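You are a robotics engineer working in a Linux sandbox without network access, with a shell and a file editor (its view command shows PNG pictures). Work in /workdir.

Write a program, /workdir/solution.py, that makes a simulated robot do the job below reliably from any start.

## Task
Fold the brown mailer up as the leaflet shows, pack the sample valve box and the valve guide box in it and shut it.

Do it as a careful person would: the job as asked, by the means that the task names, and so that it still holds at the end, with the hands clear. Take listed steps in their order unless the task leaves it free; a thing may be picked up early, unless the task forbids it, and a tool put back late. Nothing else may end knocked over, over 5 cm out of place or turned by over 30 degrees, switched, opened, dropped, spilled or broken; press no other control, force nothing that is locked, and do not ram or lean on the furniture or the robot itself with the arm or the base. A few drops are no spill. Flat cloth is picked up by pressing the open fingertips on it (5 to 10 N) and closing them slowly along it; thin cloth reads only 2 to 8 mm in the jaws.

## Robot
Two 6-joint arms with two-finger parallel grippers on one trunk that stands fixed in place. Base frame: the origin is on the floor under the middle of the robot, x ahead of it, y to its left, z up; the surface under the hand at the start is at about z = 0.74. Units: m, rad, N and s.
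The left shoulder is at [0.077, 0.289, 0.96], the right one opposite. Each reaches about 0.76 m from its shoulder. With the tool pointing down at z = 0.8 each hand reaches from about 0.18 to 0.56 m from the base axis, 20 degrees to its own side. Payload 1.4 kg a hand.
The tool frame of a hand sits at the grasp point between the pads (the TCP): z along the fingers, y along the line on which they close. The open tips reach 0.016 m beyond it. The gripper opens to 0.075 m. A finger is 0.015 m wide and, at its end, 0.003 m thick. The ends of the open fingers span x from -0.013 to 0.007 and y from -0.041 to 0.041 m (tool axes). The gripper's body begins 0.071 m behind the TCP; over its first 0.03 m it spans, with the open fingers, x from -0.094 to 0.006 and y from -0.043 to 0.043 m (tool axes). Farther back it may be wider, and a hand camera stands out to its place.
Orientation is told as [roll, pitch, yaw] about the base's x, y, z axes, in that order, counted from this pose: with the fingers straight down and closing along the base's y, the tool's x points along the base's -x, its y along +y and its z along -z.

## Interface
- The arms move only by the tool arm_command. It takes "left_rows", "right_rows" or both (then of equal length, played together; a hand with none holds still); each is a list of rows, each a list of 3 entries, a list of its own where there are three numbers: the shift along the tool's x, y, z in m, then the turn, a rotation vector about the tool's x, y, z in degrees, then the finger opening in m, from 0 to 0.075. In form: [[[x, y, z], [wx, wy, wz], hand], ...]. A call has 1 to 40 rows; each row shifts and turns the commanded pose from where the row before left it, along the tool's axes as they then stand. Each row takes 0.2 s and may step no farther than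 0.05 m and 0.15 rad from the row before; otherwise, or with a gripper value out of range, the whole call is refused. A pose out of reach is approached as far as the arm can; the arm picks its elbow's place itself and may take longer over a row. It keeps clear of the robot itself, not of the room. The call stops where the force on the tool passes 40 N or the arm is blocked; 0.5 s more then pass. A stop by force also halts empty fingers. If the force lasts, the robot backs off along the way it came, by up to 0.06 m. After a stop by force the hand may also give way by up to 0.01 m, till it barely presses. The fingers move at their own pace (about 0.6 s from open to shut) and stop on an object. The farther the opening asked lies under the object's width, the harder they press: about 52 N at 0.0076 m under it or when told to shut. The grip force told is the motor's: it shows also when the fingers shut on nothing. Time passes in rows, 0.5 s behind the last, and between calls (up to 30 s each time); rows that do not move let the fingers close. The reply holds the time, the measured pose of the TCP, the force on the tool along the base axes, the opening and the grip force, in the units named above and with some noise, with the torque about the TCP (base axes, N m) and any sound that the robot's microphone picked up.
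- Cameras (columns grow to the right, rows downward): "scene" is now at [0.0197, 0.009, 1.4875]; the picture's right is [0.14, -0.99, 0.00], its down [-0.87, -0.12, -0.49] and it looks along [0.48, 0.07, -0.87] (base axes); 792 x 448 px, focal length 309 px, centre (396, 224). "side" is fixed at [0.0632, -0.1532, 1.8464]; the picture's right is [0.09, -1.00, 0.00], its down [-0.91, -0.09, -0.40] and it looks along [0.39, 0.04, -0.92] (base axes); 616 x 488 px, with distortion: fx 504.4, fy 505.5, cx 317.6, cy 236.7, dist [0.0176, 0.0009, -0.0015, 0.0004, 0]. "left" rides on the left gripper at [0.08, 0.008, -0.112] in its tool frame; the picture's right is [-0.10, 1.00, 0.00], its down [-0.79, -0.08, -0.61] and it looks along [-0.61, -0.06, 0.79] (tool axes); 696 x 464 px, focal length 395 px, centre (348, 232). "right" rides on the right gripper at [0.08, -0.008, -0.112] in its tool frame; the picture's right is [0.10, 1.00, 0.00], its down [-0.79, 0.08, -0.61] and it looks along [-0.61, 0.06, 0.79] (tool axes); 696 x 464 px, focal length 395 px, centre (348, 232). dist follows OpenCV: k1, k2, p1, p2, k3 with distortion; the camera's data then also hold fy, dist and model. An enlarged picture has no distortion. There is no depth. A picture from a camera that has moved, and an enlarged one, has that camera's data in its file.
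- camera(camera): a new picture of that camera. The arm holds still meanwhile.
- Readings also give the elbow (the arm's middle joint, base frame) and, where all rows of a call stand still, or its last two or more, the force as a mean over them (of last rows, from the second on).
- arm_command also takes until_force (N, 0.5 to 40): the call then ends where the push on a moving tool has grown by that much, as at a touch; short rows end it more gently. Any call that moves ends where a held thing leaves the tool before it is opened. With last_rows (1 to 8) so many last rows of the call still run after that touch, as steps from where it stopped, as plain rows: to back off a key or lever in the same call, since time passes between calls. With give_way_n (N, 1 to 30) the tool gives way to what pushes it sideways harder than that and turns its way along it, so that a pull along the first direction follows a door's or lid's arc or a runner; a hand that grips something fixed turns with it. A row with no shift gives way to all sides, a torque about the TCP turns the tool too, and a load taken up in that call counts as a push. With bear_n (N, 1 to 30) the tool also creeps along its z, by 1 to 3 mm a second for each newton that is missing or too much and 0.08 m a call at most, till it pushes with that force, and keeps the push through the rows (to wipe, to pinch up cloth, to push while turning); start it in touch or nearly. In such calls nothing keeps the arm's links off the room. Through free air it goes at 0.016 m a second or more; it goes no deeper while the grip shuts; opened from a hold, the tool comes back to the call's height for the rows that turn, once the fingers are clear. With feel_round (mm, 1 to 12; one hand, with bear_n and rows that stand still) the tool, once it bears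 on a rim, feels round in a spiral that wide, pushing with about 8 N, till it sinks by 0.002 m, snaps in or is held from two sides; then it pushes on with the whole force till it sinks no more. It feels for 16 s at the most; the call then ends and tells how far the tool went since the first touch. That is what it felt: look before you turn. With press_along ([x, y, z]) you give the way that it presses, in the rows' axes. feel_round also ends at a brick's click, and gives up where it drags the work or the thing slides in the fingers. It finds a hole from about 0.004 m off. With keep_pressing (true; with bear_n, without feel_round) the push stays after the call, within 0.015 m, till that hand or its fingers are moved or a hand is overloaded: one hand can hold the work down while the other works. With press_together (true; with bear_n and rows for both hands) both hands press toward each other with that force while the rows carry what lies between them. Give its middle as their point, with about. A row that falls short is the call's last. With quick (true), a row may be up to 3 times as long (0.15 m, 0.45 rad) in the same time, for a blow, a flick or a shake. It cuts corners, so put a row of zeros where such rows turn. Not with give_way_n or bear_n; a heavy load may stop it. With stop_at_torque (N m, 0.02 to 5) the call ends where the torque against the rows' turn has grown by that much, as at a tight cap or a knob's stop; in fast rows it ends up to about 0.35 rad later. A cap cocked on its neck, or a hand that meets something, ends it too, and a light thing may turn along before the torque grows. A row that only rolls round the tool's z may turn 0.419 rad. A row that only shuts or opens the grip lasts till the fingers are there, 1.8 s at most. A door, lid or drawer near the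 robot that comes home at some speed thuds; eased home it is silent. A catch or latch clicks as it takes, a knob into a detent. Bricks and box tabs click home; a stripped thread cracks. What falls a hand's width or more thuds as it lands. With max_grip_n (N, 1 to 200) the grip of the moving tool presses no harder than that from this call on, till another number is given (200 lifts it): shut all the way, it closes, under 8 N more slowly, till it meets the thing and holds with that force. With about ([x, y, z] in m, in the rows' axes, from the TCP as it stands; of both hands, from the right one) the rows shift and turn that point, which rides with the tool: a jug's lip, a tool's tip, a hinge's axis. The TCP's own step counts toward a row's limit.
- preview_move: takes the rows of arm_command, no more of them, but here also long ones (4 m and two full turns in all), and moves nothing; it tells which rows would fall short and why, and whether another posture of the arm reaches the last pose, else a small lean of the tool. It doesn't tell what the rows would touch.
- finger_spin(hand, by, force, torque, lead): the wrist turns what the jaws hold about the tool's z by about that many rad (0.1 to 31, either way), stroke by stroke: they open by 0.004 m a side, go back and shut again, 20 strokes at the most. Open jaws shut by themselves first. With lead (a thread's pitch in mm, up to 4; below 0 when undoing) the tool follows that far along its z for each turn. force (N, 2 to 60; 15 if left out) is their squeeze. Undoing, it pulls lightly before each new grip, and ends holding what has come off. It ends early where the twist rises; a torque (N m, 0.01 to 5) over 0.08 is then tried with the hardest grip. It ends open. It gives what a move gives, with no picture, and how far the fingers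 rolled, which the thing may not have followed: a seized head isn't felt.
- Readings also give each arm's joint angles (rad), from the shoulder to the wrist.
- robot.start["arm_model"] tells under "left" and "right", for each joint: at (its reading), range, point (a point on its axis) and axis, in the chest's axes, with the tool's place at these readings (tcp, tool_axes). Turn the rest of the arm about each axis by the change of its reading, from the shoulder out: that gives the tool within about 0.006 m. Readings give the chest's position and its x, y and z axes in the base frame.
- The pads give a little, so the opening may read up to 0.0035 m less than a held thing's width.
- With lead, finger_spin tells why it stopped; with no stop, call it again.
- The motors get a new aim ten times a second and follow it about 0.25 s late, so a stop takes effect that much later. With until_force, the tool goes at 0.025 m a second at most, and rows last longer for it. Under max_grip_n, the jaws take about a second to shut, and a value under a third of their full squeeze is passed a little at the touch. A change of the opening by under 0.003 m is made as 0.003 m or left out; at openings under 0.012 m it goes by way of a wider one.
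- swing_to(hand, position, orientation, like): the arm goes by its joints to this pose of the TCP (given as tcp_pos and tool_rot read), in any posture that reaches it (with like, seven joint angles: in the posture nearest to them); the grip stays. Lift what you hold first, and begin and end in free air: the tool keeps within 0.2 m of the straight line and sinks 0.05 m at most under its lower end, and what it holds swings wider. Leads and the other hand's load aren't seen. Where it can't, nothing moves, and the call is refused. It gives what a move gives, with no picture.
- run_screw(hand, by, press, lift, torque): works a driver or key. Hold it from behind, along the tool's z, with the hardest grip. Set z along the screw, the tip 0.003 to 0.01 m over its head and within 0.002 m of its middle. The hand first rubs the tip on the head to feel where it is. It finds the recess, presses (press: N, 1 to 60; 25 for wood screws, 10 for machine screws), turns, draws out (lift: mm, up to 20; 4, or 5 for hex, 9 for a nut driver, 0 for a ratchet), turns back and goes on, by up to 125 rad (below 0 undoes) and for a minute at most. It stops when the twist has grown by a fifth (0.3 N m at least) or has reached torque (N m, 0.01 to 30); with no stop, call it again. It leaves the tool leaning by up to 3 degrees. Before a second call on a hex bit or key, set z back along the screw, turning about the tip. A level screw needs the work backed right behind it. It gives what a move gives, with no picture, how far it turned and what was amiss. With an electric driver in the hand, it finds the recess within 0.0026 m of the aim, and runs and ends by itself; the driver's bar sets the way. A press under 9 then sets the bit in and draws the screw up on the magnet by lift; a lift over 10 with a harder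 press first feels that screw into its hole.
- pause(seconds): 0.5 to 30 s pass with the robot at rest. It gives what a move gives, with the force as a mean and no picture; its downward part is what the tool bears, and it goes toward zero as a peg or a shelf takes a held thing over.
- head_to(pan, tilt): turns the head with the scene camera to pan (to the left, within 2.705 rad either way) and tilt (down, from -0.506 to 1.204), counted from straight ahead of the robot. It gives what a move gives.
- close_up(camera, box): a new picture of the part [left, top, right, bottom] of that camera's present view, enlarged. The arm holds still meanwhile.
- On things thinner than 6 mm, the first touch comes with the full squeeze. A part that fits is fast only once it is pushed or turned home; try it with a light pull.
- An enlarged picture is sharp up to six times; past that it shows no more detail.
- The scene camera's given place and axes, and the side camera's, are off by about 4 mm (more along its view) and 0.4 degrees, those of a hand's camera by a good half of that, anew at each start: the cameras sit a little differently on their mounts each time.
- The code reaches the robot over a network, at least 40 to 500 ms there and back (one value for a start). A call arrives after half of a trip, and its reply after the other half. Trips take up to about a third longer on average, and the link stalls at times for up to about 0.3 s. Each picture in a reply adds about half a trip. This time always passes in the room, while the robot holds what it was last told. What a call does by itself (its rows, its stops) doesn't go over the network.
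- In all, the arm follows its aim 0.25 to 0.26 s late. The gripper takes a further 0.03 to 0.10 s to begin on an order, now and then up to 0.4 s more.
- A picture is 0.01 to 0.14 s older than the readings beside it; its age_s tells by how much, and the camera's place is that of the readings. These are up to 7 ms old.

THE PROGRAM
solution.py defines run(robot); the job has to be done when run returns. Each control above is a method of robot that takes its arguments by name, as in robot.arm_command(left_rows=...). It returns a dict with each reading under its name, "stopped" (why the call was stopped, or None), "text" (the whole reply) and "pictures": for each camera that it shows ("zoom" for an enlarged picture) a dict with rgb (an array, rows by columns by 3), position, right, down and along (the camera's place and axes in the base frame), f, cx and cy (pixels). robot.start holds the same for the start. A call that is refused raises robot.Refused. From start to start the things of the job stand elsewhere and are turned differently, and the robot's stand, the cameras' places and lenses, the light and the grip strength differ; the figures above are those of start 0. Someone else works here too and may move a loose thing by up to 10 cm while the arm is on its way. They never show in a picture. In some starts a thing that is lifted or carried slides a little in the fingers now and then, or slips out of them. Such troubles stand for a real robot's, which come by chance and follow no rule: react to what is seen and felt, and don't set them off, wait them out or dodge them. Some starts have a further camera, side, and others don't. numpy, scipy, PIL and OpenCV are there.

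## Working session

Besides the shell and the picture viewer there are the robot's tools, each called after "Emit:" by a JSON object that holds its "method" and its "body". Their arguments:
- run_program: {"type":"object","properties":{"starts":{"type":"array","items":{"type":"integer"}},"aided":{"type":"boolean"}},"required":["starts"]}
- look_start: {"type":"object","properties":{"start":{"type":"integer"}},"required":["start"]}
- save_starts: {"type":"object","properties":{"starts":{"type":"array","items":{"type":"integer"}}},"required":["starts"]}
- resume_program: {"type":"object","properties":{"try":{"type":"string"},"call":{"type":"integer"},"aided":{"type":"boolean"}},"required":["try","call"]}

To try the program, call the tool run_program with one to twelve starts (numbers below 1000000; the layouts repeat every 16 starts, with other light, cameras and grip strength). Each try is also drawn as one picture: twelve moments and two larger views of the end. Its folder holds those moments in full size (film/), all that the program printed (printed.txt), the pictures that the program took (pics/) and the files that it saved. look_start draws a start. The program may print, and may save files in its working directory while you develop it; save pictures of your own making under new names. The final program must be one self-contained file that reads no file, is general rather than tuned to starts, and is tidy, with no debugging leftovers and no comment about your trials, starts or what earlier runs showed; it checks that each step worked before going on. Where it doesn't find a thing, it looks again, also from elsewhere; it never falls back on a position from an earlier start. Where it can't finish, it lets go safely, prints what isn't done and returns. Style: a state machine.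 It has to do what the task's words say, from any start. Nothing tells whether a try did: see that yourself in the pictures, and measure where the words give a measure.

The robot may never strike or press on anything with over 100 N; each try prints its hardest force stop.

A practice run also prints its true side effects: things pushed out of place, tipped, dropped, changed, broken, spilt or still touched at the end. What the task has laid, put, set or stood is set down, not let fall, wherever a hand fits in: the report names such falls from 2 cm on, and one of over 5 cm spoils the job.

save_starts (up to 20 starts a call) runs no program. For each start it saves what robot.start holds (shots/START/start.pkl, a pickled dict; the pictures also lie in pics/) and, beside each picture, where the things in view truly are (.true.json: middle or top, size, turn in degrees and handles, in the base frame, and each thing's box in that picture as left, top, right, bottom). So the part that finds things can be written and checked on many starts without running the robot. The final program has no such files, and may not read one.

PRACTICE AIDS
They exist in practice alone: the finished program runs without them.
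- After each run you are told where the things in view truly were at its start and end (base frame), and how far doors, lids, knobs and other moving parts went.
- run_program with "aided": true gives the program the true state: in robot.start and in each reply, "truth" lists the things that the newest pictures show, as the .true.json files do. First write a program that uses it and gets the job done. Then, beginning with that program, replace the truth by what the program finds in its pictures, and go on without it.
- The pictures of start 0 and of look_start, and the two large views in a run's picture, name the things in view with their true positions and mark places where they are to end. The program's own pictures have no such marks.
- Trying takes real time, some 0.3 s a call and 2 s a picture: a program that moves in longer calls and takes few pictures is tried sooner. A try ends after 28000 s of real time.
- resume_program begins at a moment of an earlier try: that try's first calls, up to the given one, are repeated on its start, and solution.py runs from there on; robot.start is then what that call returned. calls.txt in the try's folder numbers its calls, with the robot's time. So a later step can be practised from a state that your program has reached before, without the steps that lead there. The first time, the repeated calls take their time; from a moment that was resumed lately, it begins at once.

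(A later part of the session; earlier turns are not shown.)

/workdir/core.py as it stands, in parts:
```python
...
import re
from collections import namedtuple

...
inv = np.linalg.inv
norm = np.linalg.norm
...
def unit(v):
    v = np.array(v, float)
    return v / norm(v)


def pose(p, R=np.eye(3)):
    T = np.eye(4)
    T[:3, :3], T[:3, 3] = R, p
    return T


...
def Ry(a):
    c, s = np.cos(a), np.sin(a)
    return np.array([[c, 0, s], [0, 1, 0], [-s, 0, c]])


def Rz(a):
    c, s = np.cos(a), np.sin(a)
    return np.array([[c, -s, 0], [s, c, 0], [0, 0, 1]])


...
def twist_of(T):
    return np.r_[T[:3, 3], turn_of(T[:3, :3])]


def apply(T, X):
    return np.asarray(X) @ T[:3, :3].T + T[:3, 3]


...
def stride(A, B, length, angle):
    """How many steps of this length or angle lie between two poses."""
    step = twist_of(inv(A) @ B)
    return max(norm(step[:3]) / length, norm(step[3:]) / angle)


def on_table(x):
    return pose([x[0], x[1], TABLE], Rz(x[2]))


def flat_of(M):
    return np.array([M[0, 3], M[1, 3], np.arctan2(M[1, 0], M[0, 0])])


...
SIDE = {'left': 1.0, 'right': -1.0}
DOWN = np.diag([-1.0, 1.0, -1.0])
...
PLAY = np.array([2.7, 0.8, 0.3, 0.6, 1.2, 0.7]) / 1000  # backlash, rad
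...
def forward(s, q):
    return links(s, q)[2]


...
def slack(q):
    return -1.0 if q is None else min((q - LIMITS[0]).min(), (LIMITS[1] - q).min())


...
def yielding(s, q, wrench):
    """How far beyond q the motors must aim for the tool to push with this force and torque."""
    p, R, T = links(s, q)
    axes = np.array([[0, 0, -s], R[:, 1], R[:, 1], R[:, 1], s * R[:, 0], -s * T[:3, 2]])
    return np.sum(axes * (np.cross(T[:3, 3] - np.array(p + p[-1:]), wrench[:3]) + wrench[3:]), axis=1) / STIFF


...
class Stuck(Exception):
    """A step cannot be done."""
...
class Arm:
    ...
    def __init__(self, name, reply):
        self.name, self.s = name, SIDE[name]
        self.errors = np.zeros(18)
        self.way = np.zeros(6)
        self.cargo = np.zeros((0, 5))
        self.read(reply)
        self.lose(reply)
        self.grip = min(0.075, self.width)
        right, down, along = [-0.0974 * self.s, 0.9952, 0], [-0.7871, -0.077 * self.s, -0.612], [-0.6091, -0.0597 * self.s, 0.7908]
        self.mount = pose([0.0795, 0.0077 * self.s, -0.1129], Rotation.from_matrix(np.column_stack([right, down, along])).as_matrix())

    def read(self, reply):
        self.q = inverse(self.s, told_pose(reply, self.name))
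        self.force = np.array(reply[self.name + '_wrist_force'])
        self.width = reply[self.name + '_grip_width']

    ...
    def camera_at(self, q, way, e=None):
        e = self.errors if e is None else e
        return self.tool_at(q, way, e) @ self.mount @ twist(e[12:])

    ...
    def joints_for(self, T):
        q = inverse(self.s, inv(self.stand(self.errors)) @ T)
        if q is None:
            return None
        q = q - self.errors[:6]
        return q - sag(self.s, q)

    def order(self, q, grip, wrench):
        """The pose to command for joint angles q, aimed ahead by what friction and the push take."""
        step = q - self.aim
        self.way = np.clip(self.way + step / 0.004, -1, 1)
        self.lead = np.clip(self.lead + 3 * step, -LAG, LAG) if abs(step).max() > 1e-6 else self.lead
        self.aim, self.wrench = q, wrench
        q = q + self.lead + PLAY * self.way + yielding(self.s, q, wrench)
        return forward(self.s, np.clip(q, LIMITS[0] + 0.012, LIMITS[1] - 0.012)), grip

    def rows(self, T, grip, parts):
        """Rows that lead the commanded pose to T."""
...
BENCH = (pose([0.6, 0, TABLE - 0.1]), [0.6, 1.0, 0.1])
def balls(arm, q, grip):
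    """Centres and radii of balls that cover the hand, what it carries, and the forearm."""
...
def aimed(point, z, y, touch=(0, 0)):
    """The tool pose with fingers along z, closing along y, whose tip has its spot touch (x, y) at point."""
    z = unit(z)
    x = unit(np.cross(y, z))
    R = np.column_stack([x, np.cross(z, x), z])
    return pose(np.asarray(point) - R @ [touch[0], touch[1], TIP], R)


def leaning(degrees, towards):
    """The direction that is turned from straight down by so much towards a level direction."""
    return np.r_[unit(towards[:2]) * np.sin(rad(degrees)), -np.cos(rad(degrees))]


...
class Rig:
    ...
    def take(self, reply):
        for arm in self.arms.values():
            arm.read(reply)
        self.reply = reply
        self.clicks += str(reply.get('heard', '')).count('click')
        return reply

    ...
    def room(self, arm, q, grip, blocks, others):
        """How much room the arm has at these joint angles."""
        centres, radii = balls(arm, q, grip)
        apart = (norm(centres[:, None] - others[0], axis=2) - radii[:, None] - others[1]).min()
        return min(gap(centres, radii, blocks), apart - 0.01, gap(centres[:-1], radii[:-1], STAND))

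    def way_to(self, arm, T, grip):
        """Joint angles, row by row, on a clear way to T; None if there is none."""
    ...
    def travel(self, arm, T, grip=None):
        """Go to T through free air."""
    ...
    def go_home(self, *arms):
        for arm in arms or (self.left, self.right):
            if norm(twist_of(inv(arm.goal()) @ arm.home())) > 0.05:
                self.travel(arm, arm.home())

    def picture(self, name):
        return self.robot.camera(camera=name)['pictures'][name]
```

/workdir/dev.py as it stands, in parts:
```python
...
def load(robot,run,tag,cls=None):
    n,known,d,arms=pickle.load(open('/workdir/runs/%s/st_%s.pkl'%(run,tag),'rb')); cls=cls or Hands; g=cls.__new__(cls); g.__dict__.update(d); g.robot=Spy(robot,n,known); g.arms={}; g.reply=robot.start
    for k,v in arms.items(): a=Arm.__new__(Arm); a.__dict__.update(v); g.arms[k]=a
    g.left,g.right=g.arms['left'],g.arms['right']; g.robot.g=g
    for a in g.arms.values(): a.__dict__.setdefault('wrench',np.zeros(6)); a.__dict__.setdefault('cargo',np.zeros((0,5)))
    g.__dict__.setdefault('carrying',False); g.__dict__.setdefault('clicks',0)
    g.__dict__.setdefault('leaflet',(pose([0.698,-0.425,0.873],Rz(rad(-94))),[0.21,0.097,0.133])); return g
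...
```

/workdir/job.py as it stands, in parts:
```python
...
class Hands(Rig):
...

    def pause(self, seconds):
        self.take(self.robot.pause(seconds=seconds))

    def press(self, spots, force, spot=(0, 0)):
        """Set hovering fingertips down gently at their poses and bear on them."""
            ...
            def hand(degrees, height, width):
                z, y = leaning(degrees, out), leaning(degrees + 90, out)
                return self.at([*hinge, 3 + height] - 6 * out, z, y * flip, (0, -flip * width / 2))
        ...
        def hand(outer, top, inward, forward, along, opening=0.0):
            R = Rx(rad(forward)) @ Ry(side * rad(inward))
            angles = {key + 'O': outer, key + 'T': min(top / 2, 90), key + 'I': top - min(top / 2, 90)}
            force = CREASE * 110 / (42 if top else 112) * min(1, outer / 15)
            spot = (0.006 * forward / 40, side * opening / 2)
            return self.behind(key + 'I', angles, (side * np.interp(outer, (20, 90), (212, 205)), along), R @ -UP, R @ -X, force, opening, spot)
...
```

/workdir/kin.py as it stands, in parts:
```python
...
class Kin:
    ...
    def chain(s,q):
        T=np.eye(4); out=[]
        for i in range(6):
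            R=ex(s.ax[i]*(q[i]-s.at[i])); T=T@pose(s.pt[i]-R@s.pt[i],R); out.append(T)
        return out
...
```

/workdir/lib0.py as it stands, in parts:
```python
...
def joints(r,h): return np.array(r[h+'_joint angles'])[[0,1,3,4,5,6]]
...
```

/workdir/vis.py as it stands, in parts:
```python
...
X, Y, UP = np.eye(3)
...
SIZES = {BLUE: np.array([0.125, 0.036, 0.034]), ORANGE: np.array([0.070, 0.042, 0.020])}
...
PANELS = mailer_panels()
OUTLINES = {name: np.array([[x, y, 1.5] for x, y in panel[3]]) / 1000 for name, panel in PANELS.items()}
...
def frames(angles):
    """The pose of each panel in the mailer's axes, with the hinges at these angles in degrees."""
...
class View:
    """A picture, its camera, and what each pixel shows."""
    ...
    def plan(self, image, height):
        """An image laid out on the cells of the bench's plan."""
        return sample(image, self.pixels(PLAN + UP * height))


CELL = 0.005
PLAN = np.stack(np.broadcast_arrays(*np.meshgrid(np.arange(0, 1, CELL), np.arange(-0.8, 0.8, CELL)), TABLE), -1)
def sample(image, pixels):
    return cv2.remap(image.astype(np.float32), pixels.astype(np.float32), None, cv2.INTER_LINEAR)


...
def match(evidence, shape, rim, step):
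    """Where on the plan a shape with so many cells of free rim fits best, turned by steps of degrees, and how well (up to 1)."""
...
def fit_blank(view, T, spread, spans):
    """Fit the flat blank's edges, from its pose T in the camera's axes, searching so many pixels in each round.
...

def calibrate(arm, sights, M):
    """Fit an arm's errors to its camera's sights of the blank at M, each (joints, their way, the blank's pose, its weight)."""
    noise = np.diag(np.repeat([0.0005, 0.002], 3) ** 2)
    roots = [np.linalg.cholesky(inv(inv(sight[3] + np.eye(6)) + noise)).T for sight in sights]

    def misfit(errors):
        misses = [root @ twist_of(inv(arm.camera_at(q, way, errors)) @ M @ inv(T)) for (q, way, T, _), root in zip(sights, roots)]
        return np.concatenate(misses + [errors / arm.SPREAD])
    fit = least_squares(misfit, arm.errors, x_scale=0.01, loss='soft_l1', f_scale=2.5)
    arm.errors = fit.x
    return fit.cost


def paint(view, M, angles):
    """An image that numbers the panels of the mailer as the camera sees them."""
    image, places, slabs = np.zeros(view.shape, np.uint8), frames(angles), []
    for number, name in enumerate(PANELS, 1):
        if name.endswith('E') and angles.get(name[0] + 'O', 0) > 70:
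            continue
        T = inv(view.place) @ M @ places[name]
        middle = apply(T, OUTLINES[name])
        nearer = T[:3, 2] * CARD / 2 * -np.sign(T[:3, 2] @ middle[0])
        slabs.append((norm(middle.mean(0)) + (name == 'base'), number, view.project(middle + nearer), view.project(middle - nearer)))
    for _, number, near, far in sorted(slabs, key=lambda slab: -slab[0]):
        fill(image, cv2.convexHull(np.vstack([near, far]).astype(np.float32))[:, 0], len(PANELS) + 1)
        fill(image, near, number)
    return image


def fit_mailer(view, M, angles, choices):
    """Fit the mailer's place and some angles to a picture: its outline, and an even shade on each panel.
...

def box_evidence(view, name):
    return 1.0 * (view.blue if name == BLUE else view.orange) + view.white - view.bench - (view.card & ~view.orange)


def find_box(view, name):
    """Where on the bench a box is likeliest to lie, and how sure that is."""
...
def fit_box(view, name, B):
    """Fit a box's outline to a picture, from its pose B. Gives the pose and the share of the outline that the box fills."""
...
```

```bash
cd /workdir; cat geo.py; ls runs; ls runs/052_start13 runs/052_start13/pics | head -50
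```

```text
# offline geometry: clearances and rendering
from scipy.spatial import ConvexHull
def box(x0,x1,y0,y1,z0,z1): return np.array([[x,y,z] for x in(x0,x1) for y in(y0,y1) for z in(z0,z1)],float)
def capsule(a,b,r,n=8):
    a,b=np.array(a,float),np.array(b,float); d=unit(b-a); u=unit(np.cross(d,[.3,.5,.81])); v=np.cross(d,u)
    ring=np.array([u*np.cos(t)+v*np.sin(t) for t in np.arange(n)*2*np.pi/n])*r
    return np.vstack([a+ring,b+ring])
SEC=[(15,-5,6.5,2.5),(-10,-27,7.3,6),(-25,-39,8,13),(-43,-55,8.6,21),(-55,-90,9,25),(-63,-90,9,25)]
class Piece:
    def __init__(s,name,V):
        s.name=name; s.V=V; h=ConvexHull(V); s.E=np.unique(h.equations.round(7),axis=0); s.F=h.simplices; s.N=h.equations[:,:3]
        ed={tuple(sorted((f[i],f[(i+1)%3]))) for f in s.F for i in range(3)}
        s.P=np.vstack([np.linspace(V[a],V[b],int(norm(V[a]-V[b])/0.008)+2) for a,b in ed])
def mk_hand():
    o=[]
    for sg in(1,-1):
        for k in range(len(SEC)-1):
            V=[[x,sg*y,z] for z,x0,x1,t in SEC[k:k+2] for x in(x0,x1) for y in(0,t)]
            o.append((Piece('tip' if k==0 else 'finger',np.array(V)/1000),sg))
    for n,V in(('body',box(-94,6,-43,43,-90,-63)),('motor',capsule((-44,0,-90),(-44,0,-150),29)),('cam',box(76,104,-22,22,-134,-106)),('stick',capsule((-20,0,-125),(80,0,-125),8)),('wrist',capsule((-44,0,-140),(-44,0,-200),36))):
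        o.append((Piece(n,V/1000),0))
    return o
HANDP=mk_hand()
def hand_pieces(T,w,s=None,arm=True):
    o=[(p,T@pose([0,sg*w/2,0])) for p,sg in HANDP]
    q=inverse(s,T) if s and arm else None
    if q is not None:
        p,R,_=links(s,q)
        o+=[(Piece(n,capsule(a,b,r)),np.eye(4)) for n,a,b,r in(('j5',p[4]+R[:,0]*.035,p[4]+R[:,0]*.095,0.034),('j4',p[4],p[3]+unit(p[3]-p[4])*0.03,0.042),('fore',p[3],p[2],0.04),('upper',p[2],p[1],0.045))]
    return o
def panel_pts(n,step=3):
    poly=np.array(PANELS[n][3],np.float32); lo,hi=poly.min(0),poly.max(0)
    g=[(x,y) for x in np.arange(lo[0],hi[0],step*2) for y in np.arange(lo[1],hi[1],step*2) if cv2.pointPolygonTest(poly,(float(x),float(y)),False)>=0]
    for a,b in zip(poly,np.roll(poly,-1,0)): g+=list(np.linspace(a,b,int(norm(a-b)/step)+2))
    return np.array([[*p,1.5] for p in g])/1000
PP={n:panel_pts(n) for n in PANELS}
def dist(piece,T,X):
    Y=apply(inv(T),X); return (Y@piece.E[:,:3].T+piece.E[:,3]).max(1).min()
PLATE=Piece('plate',box(-.15,.125,-.42,.42,.885,.90))
def clearances(hands,M,ang,limit=0.004):
    """hands: {name:(T,w)} -> {(hand,part,what):mm}"""
    out={}; Fr=frames(ang); W={n:apply(M@Fr[n],PP[n]) for n in PANELS}; hp={h:hand_pieces(T,w,SIDE[h]) for h,(T,w) in hands.items()}
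    def note(k,d,lim=limit):
        if d<lim: out[k]=min(out.get(k,99),round(d*1000))
    for h,ps in hp.items():
        for p,T in ps:
            V=apply(T,p.V); lo,hi=V.min(0)-0.02,V.max(0)+0.02
            note((h[0],p.name,'table'),V[:,2].min()-TABLE)
            if lo[0]<0.16 and p.name!='upper': note((h[0],p.name,'plate'),dist(PLATE,np.eye(4),apply(T,p.P)),0.03)
            for n,X in W.items():
                X=X[((X>lo)&(X<hi)).all(1)]
                if len(X): note((h[0],p.name,n),dist(p,T,X)-0.0015)
    if len(hp)==2:
        X=np.vstack([apply(T,p.P) for p,T in hp['left']])
        for p,T in hp['right']: note(('r',p.name,'LEFT'),dist(p,T,X),0.02)
    return out
def render(hands,M,ang,eye=(-300,-750,550),at=(0,20,60),f=1000,size=(520,400),extra=[],text='',arm=False):
    eye=apply(M,np.array(eye)/1000); at=apply(M,np.array(at)/1000); z=unit(at-eye); x=unit(np.cross(z,[0,0.001,1])); C=inv(pose(eye,np.column_stack([x,np.cross(z,x),z])))
    Wd,H=size; img=np.zeros((H,Wd,3),np.uint8); img[:]=(70,120,90); zb=np.zeros((H,Wd)); ids=np.zeros((H,Wd),int); cnt=[0]
    def face(V,col,n=None):
        X=apply(C,V)
        if X[:,2].min()<0.03: return
        uv=X[:,:2]/X[:,2:]*f+[Wd/2,H/2]; x0,y0=np.maximum(uv.min(0).astype(int),0); x1,y1=np.minimum(uv.max(0).astype(int)+2,[Wd,H])
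        if x1<=x0 or y1<=y0: return
        m=np.zeros((y1-y0,x1-x0),np.uint8); cv2.fillPoly(m,[np.round((uv-[x0,y0])*16).astype(np.int32)],1,shift=4)
        nr=np.linalg.svd(X-X.mean(0))[2][2]; d=nr@X[0]
        if abs(d)<1e-5: return
        u,v=np.meshgrid((np.arange(x0,x1)-Wd/2)/f,(np.arange(y0,y1)-H/2)/f); iz=np.clip((nr[0]*u+nr[1]*v+nr[2])/d,1/X[:,2].max(),1/X[:,2].min())
        k=(m>0)&(iz>zb[y0:y1,x0:x1]); zb[y0:y1,x0:x1][k]=iz[k]; img[y0:y1,x0:x1][k]=np.array(col)*(0.55+0.45*abs(nr@unit([.3,.6,.75]))); ids[y0:y1,x0:x1][k]=cnt[0]
    Fr=frames(ang)
    for n,P_ in PANELS.items(): cnt[0]+=1; face(apply(M@Fr[n],np.array([[*p,1.5] for p in P_[3]])/1000),(225,185,130))
    items=[(p,T,(110,130,230) if h=='left' else (230,110,110)) for h,(T0,w) in hands.items() for p,T in hand_pieces(T0,w,SIDE[h],arm)]+extra
    for p,T,col in items:
        cnt[0]+=1; V=apply(T,p.V)
        for fa in p.F: face(V[fa],col)
    e=(ids!=np.roll(ids,1,0))|(ids!=np.roll(ids,1,1)); img[e]=img[e]*0.4
    cv2.putText(img,text,(4,14),0,0.45,(255,255,255),1,cv2.LINE_AA)
    return img
def sheet(imgs,cols=3,out='/tmp/a.png'):
    while len(imgs)%cols: imgs.append(imgs[0]*0)
    Image.fromarray(np.vstack([np.hstack(imgs[i:i+cols]) for i in range(0,len(imgs),cols)])).save(out)
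002_start6
003_start6
004_start6
005_start6
006_start6
007_start6
008_start0
008_start13
008_start6
009_start6
010_start13
011_start13
012_start13
013_start13
014_start13
015_start13
016_start13
017_start13
018_start13
019_start13
020_start13
021_start13
022_start13
023_start13
024_start13
025_start13
026_start13
027_start13
028_start13
029_start13
030_start13
031_start13
032_start13
033_start13
034_start13
035_start13
036_start13
037_start10
037_start2
037_start6
038_start13
039_start13
040_start13
041_start13
042_start13
043_start13
044_start13
045_start13
046_start13
047_start13
048_start13
049_start13
050_start13
051_start13
052_start13
runs/052_start13:
calls.txt
film
film.png
log.pkl
out.txt
pics
printed.txt
solution.py
st_Z.pkl

runs/052_start13/pics:
485_scene.json
485_scene.png
504_scene.json
504_scene.png
505_zoom.json
505_zoom.png
```

```bash
cd /workdir; cp job.py job_ctx6.py; cat > /tmp/q.py <<'E'
import pickle,glob,numpy as np
exec(open('/workdir/core.py').read()); exec(open('/workdir/vis.py').read())
np.set_printoptions(precision=3,suppress=True,linewidth=200)
def logs(d):
    f=open(d+'/log.pkl','rb'); o=[]
    while True:
        try: o.append(pickle.load(f))
        except EOFError: return o
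for d in ['037_start2','037_start6','037_start10']:
    E=logs('/workdir/runs/'+d); rows=[]
    for e in E:
        for n,(qt,qm,F,T) in e['raw'].items():
            if qt is None: continue
            A,B=forward(SIDE[n],qt),forward(SIDE[n],qm); t=twist_of(inv(B)@A)
            if norm(t[:3])>0.04: rows.append('%d%s %.0fmm %.0fdeg dq%.2f F%.0f'%(e['n'],n[0],norm(t[:3])*1e3,np.degrees(norm(t[3:])),abs(qt-qm).max(),norm(F)))
    print(d,rows[-14:]); print(open('/workdir/runs/'+d+'/out.txt').read()[-260:])
for n in range(16):
    s=pickle.load(open('/workdir/shots/%d/start.pkl'%n,'rb')); v=View(s['pictures']['scene']); b=v.plan(v.bench,0)>0.5
    m=b[100:220].sum(0); print(n,'edge',np.argmax(m>8)*5,end='; ')
E
python3 /tmp/q.py; grep -n blocked runs/037_start2/*.txt | head -3
```

```text
037_start2 ['134l 41mm 6deg dq0.08 F20', '135l 59mm 10deg dq0.16 F21', '136l 54mm 11deg dq0.17 F20', '144l 102mm 20deg dq0.19 F18', '145l 102mm 20deg dq0.19 F18', '146l 102mm 20deg dq0.19 F19', '147l 102mm 20deg dq0.19 F18', '148l 102mm 20deg dq0.19 F17', '149l 100mm 19deg dq0.17 F21', '150l 100mm 19deg dq0.17 F21', '151l 100mm 19deg dq0.17 F22', '152l 100mm 19deg dq0.17 F21', '156r 187mm 24deg dq0.55 F4', '161r 156mm 26deg dq0.18 F1']
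n something outside); the commanded pose is
EXC Stuck a move was cut short: stopped in row 7 (right hand): the arm was blocked (hand on something outside); the commanded pose is now the measured one [('run', 1058), ('pin', 631), ('press', 624), ('move', 356)]

037_start6 ['155l 102mm 20deg dq0.15 F24', '156l 102mm 20deg dq0.15 F22', '160r 78mm 4deg dq0.56 F5', '163r 134mm 19deg dq0.15 F24', '164r 134mm 19deg dq0.15 F22', '165r 134mm 19deg dq0.15 F22', '166r 134mm 19deg dq0.14 F22', '167r 134mm 19deg dq0.15 F21', '168r 135mm 19deg dq0.14 F22', '169r 135mm 19deg dq0.14 F23', '170r 135mm 19deg dq0.14 F23', '171r 135mm 19deg dq0.14 F24', '173r 73mm 19deg dq0.18 F1', '176l 293mm 13deg dq0.51 F3']
=85 F=86 T=19 lBE=-5 lFE=-11 rBE=-5 rFE=-11 M(355 11 1)-2/0
175 Bdone B=85 F=86 T=19 lBE=-5 lFE=-11 rBE=-5 rFE=-11 M(355 11 1)-2/0
== saved B call 175 t 495.8
184 turned B=82 F=79 T=19 lBE=-5 lFE=-11 rBE=-5 rFE=-11 M(389 -2 0)-90/0
== saved T call 184 t 531.7

037_start10 ['153l 64mm 11deg dq0.22 F23', '154l 60mm 13deg dq0.22 F21', '160l 106mm 20deg dq0.17 F20', '161l 104mm 20deg dq0.16 F20', '162l 104mm 20deg dq0.16 F20', '163l 104mm 20deg dq0.16 F20', '164l 104mm 20deg dq0.16 F19', '165l 104mm 20deg dq0.16 F18', '166l 104mm 20deg dq0.16 F20', '167l 104mm 20deg dq0.16 F20', '168l 104mm 20deg dq0.16 F20', '169l 104mm 20deg dq0.16 F21', '173r 115mm 13deg dq0.58 F1', '179r 154mm 24deg dq0.17 F1']
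n something outside); the commanded pose is
EXC Stuck a move was cut short: stopped in row 7 (right hand): the arm was blocked (hand on something outside); the commanded pose is now the measured one [('run', 1058), ('pin', 631), ('press', 624), ('move', 356)]

0 edge 235; 1 edge 180; 2 edge 245; 3 edge 190; 4 edge 240; 5 edge 190; 6 edge 230; 7 edge 190; 8 edge 195; 9 edge 190; 10 edge 185; 11 edge 200; 12 edge 190; 13 edge 195; 14 edge 190; 15 edge 195; runs/037_start2/out.txt:19:  ~ 161 stopped in row 7 (right hand) the arm was blocked (hand on something outside); the commanded pose is
runs/037_start2/out.txt:20:EXC Stuck a move was cut short: stopped in row 7 (right hand): the arm was blocked (hand on something outside); the commanded pose is now the measured one [('run', 1058), ('pin', 631), ('press', 624), ('move', 356)]
```

```bash
cd /workdir; cat > eyes.py <<'E'


class Eyes(Rig):
    """What is known of the mailer, the two boxes and the leaflet, and the looks that keep it up to date."""

    def __init__(self, robot):
        super().__init__(robot)
        self.M, self.angles, self.boxes = None, dict.fromkeys(PANELS, 0), {}
        self.mounting, self.pan, self.wide = np.eye(4), None, None
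        self.sights = {name: [] for name in SIDE}

    def panels(self, M, names):
        """Blocks round some panels of the mailer at M."""
        blocks, places = [], frames(self.angles)
        for name in names:
            low, high = OUTLINES[name].min(0), OUTLINES[name].max(0)
            blocks.append((M @ places[name] @ pose((low + high) / 2), (high - low) / 2 + 0.002 * UP))
        return blocks

    def box_blocks(self):
        return [(B, SIZES[name] / 2) for name, B in self.boxes.items()]

    def obstacles(self):
        return self.box_blocks() + ([] if self.M is None else self.panels(self.M, PANELS))

    def head_view(self, pan=0.0):
        if pan != self.pan:
            self.take(self.robot.head_to(pan=pan, tilt=1.08))
        self.pan, self.wide = pan, View(self.picture('scene'), self.mounting)
        return self.wide

    def hand_view(self, arm):
        self.pause(0.5)
        view = View(self.picture(arm.name))
        view.place = arm.camera_at(arm.q, arm.way)
        return view

    def enlarged(self, points):
        """An enlarged picture of the head camera that takes in these points."""
        wide = self.wide if self.pan == 0 else self.head_view()
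        pixels = wide.pixels(points)
        box = np.clip([pixels.min(0) - 16, pixels.max(0) + 16], 0, wide.shape[::-1]).astype(int)
        return View(self.robot.close_up(camera='scene', box=box.ravel().tolist())['pictures']['zoom'], self.mounting)

    def mailer_view(self, *poses):
        """An enlarged picture of the mailer, as it was last seen and with each of these sets of angles."""
        places = [frames({**self.angles, **angles}) for angles in ({}, *poses)]
        return self.enlarged(np.vstack([apply(self.M @ place[name], OUTLINES[name]) for place in places for name in PANELS]))

    def search(self, what, find, sure):
        """Look for a thing until it is seen: straight ahead, to both sides, then from each hand."""
        for pan in (0.0, 0.5, -0.5):
            found, score = find(self.head_view(pan))
            if score > sure:
                return found
        for arm in self.arms.values():
            self.travel(arm, pose([0.36, 0.24 * arm.s, 1.08], Ry(-0.7) @ DOWN))
            found, score = find(self.hand_view(arm))
            self.go_home(arm)
            if score > sure:
                return found
        raise Stuck('the %s is not to be seen' % what)

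    def see_blank(self):
        """Find the flat blank. As it lies on the bench, it also shows how the head camera sits on its mount."""
        self.M = self.search('flat mailer', find_blank, 0.6)
        view = self.mailer_view()
        seen, _, count = fit_blank(view, inv(view.place) @ self.M, (0.01, 0.02), (20, 12, 8, 6, 4, 3))
        if count < 100:
            raise Stuck('the edges of the flat mailer are not clear')
        self.M = on_table(flat_of(view.place @ seen))
        self.mounting = self.mounting @ inv(view.place) @ self.M @ inv(seen)

    def see_mailer(self, choices):
        """Measure the mailer's place and the angles that the last step may have changed."""
        for _ in range(3):
            M, angles, astray = fit_mailer(self.mailer_view(*itertools.chain(*choices)), self.M, self.angles, choices)
            if astray < 0.1:
                self.M, self.angles = M, angles
                return
            self.M = self.search('mailer', lambda view: find_mailer(view, M, angles), 0.6)
        raise Stuck('the shape of the mailer is not clear')

    def see_box(self, name):
        self.boxes.pop(name, None)
        B = self.search(name, lambda view: find_box(view, name), 0.35)
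        closer, share = fit_box(self.enlarged(B[:3, 3] + 0.07 * np.array([X, -X, Y, -Y])), name, B)
        self.boxes[name] = closer if share > 0.3 else B

    def viewpoints(self, arm, count):
        """Tool poses from which the hand's camera sees the flat blank, and that differ much in all joints."""
        chance, found, other = np.random.default_rng(len(self.sights[arm.name])), [], self.other(arm)
        others, blocks, sight = balls(other, other.q, other.width), [BENCH, self.leaflet] + self.obstacles(), unit([-0.4, 0, 0.9])
        for _ in range(2000):
            z = leaning(chance.uniform(0, 60), Rz(chance.uniform(0, 7)) @ X)
            R = aimed([0, 0, 0], z, Rz(chance.uniform(0, 7)) @ X)[:3, :3]
            target = apply(self.M, [0, 0.03, 0]) + [*chance.uniform(-0.06, 0.06, 2), 0]
            T = pose(target - R @ (arm.mount[:3, 3] + sight * chance.uniform(0.26, 0.34)), R)
            q = arm.joints_for(T)
            if slack(q) > 0.1 and (R @ sight)[2] < -0.6 and self.room(arm, q, 0.075, blocks, others) > 0.03:
                found.append((q, T))
        chosen = found[:1]
        while len(chosen) < min(count, len(found)):
            chosen.append(max(found, key=lambda f: min(norm((f[0] - c[0]) * [2, 2, 1.5, 1, 1, 0.5]) for c in chosen)))
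        return [T for q, T in sorted(chosen, key=lambda c: c[0][5])]

    def learn_arm(self, arm, count):
        """Find the arm's errors from its camera's pictures of the flat blank."""
        sights, M = list(self.sights[arm.name]), self.M
        for T in self.viewpoints(arm, count):
            if self.way_to(arm, T, 0.075):
                self.travel(arm, T, 0.075)
                view = self.hand_view(arm)
                search = ((0.03, 0.1), (60, 40, 25, 12, 6, 4, 4)) if len(sights) < 4 else ((0.01, 0.03), (20, 12, 6, 4, 4))
                seen, weight, points = fit_blank(view, inv(view.place) @ M, *search)
                if points > 60:
                    sights.append((arm.q, arm.way, M @ inv(seen), seen, weight))
                    calibrate(arm, sights)
        self.go_home(arm)
        self.see_blank()
        if stride(M, self.M, 0.002, 0.01) > 1:
            calibrate(arm, self.sights[arm.name])
            raise Stuck('the mailer has been moved')
        self.sights[arm.name] = sights
E
grep -n "def fit_flat" -A6 vis_old.py | head -12
python3 - <<'E'
import re
s=open('/workdir/vis.py').read()
a=s.index('def calibrate'); b=s.index('def paint')
s=s[:a]+'''def calibrate(arm, sights):
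    """Fit an arm's errors to its camera's sights of the blank: joints, their way, the blank's place, its pose as seen, and its weight."""
    noise = np.diag(np.repeat([0.0005, 0.002], 3) ** 2)
    roots = [np.linalg.cholesky(inv(inv(sight[4] + np.eye(6)) + noise)).T for sight in sights]

    def misfit(errors):
        misses = [root @ twist_of(inv(arm.camera_at(q, way, errors)) @ M @ inv(T)) for (q, way, M, T, _), root in zip(sights, roots)]
        return np.concatenate(misses + [errors / arm.SPREAD])
    arm.errors = least_squares(misfit, arm.errors, x_scale=0.01, loss='soft_l1', f_scale=2.5).x


'''+s[b:]
s=s.replace('''def box_evidence(''','''def find_mailer(view, M, angles):
    """Where on the bench the mailer's outline, as it would look at M, fits best, and how well."""
    outline = view.plan(paint(view, M, angles) > 0, 0) > 0.5
    cells = (apply(M, np.dstack([*np.meshgrid(*[np.arange(-63.5, 64) * CELL] * 2), np.zeros((128, 128))])) - PLAN[0, 0])[..., :2] / CELL
    return match(view.plan(1.0 * view.card - view.bench, 0), (sample(outline, cells) > 0.5).astype(np.uint8), 4, 5)


def box_evidence(''')
open('/workdir/vis.py','w').write(s)
s=open('/workdir/eyes.py').read().replace('M @ inv(seen), seen, weight','M, seen, weight'); open('/workdir/eyes.py','w').write(s)
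s=open('/workdir/core.py').read()
s=s.replace('''        q = q + self.lead + PLAY * self.way + yielding(self.s, q, wrench)
''','''        beyond = yielding(self.s, q, wrench)
        beyond /= max(1, stride(forward(self.s, q), forward(self.s, q + beyond), 0.125, np.pi))
        q = q + self.lead + PLAY * self.way + beyond
''')
s=s.replace('''    def picture(self, name):''','''    def pause(self, seconds):
        self.take(self.robot.pause(seconds=seconds))

    def picture(self, name):''')
s=s.replace("from collections import namedtuple","from collections import Counter, namedtuple")
s=s.replace('''        self.cargo = np.zeros((0, 5))
''','''        self.cargo, self.holding = np.zeros((0, 5)), False
''')
open('/workdir/core.py','w').write(s)
E
```

```text
73:def fit_flat(c,T,sig=(0.02,0.07),spans=(40,28,18,10,6,4,4)):
74-    """T: blank in camera frame. Returns refined T, information matrix (twist in camera frame), count, rms."""
75-    br,gr=classes(c['rgb']); red=cv2.GaussianBlur(c['rgb'][...,0].astype(np.float32),(0,0),0.8); brf=br.astype(np.float32); grf=gr.astype(np.float32)
76-    h,w=red.shape; T0=T.copy(); prior=np.diag([sig[0]**-2]*3+[sig[1]**-2]*3)
77-    for span in spans:
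78-        Xc=apply(T,FX); u=pix(c,Xc); tan=pix(c,apply(T,FX+np.cross([0,0,1],FN)*1e-3))-u; nr=np.stack([tan[:,1],-tan[:,0]],1); nr/=np.linalg.norm(nr,axis=1)[:,None]+1e-9
79-        nr*=np.sign(np.sum(nr*(pix(c,apply(T,FX+FN*1e-3))-u),1))[:,None]
```

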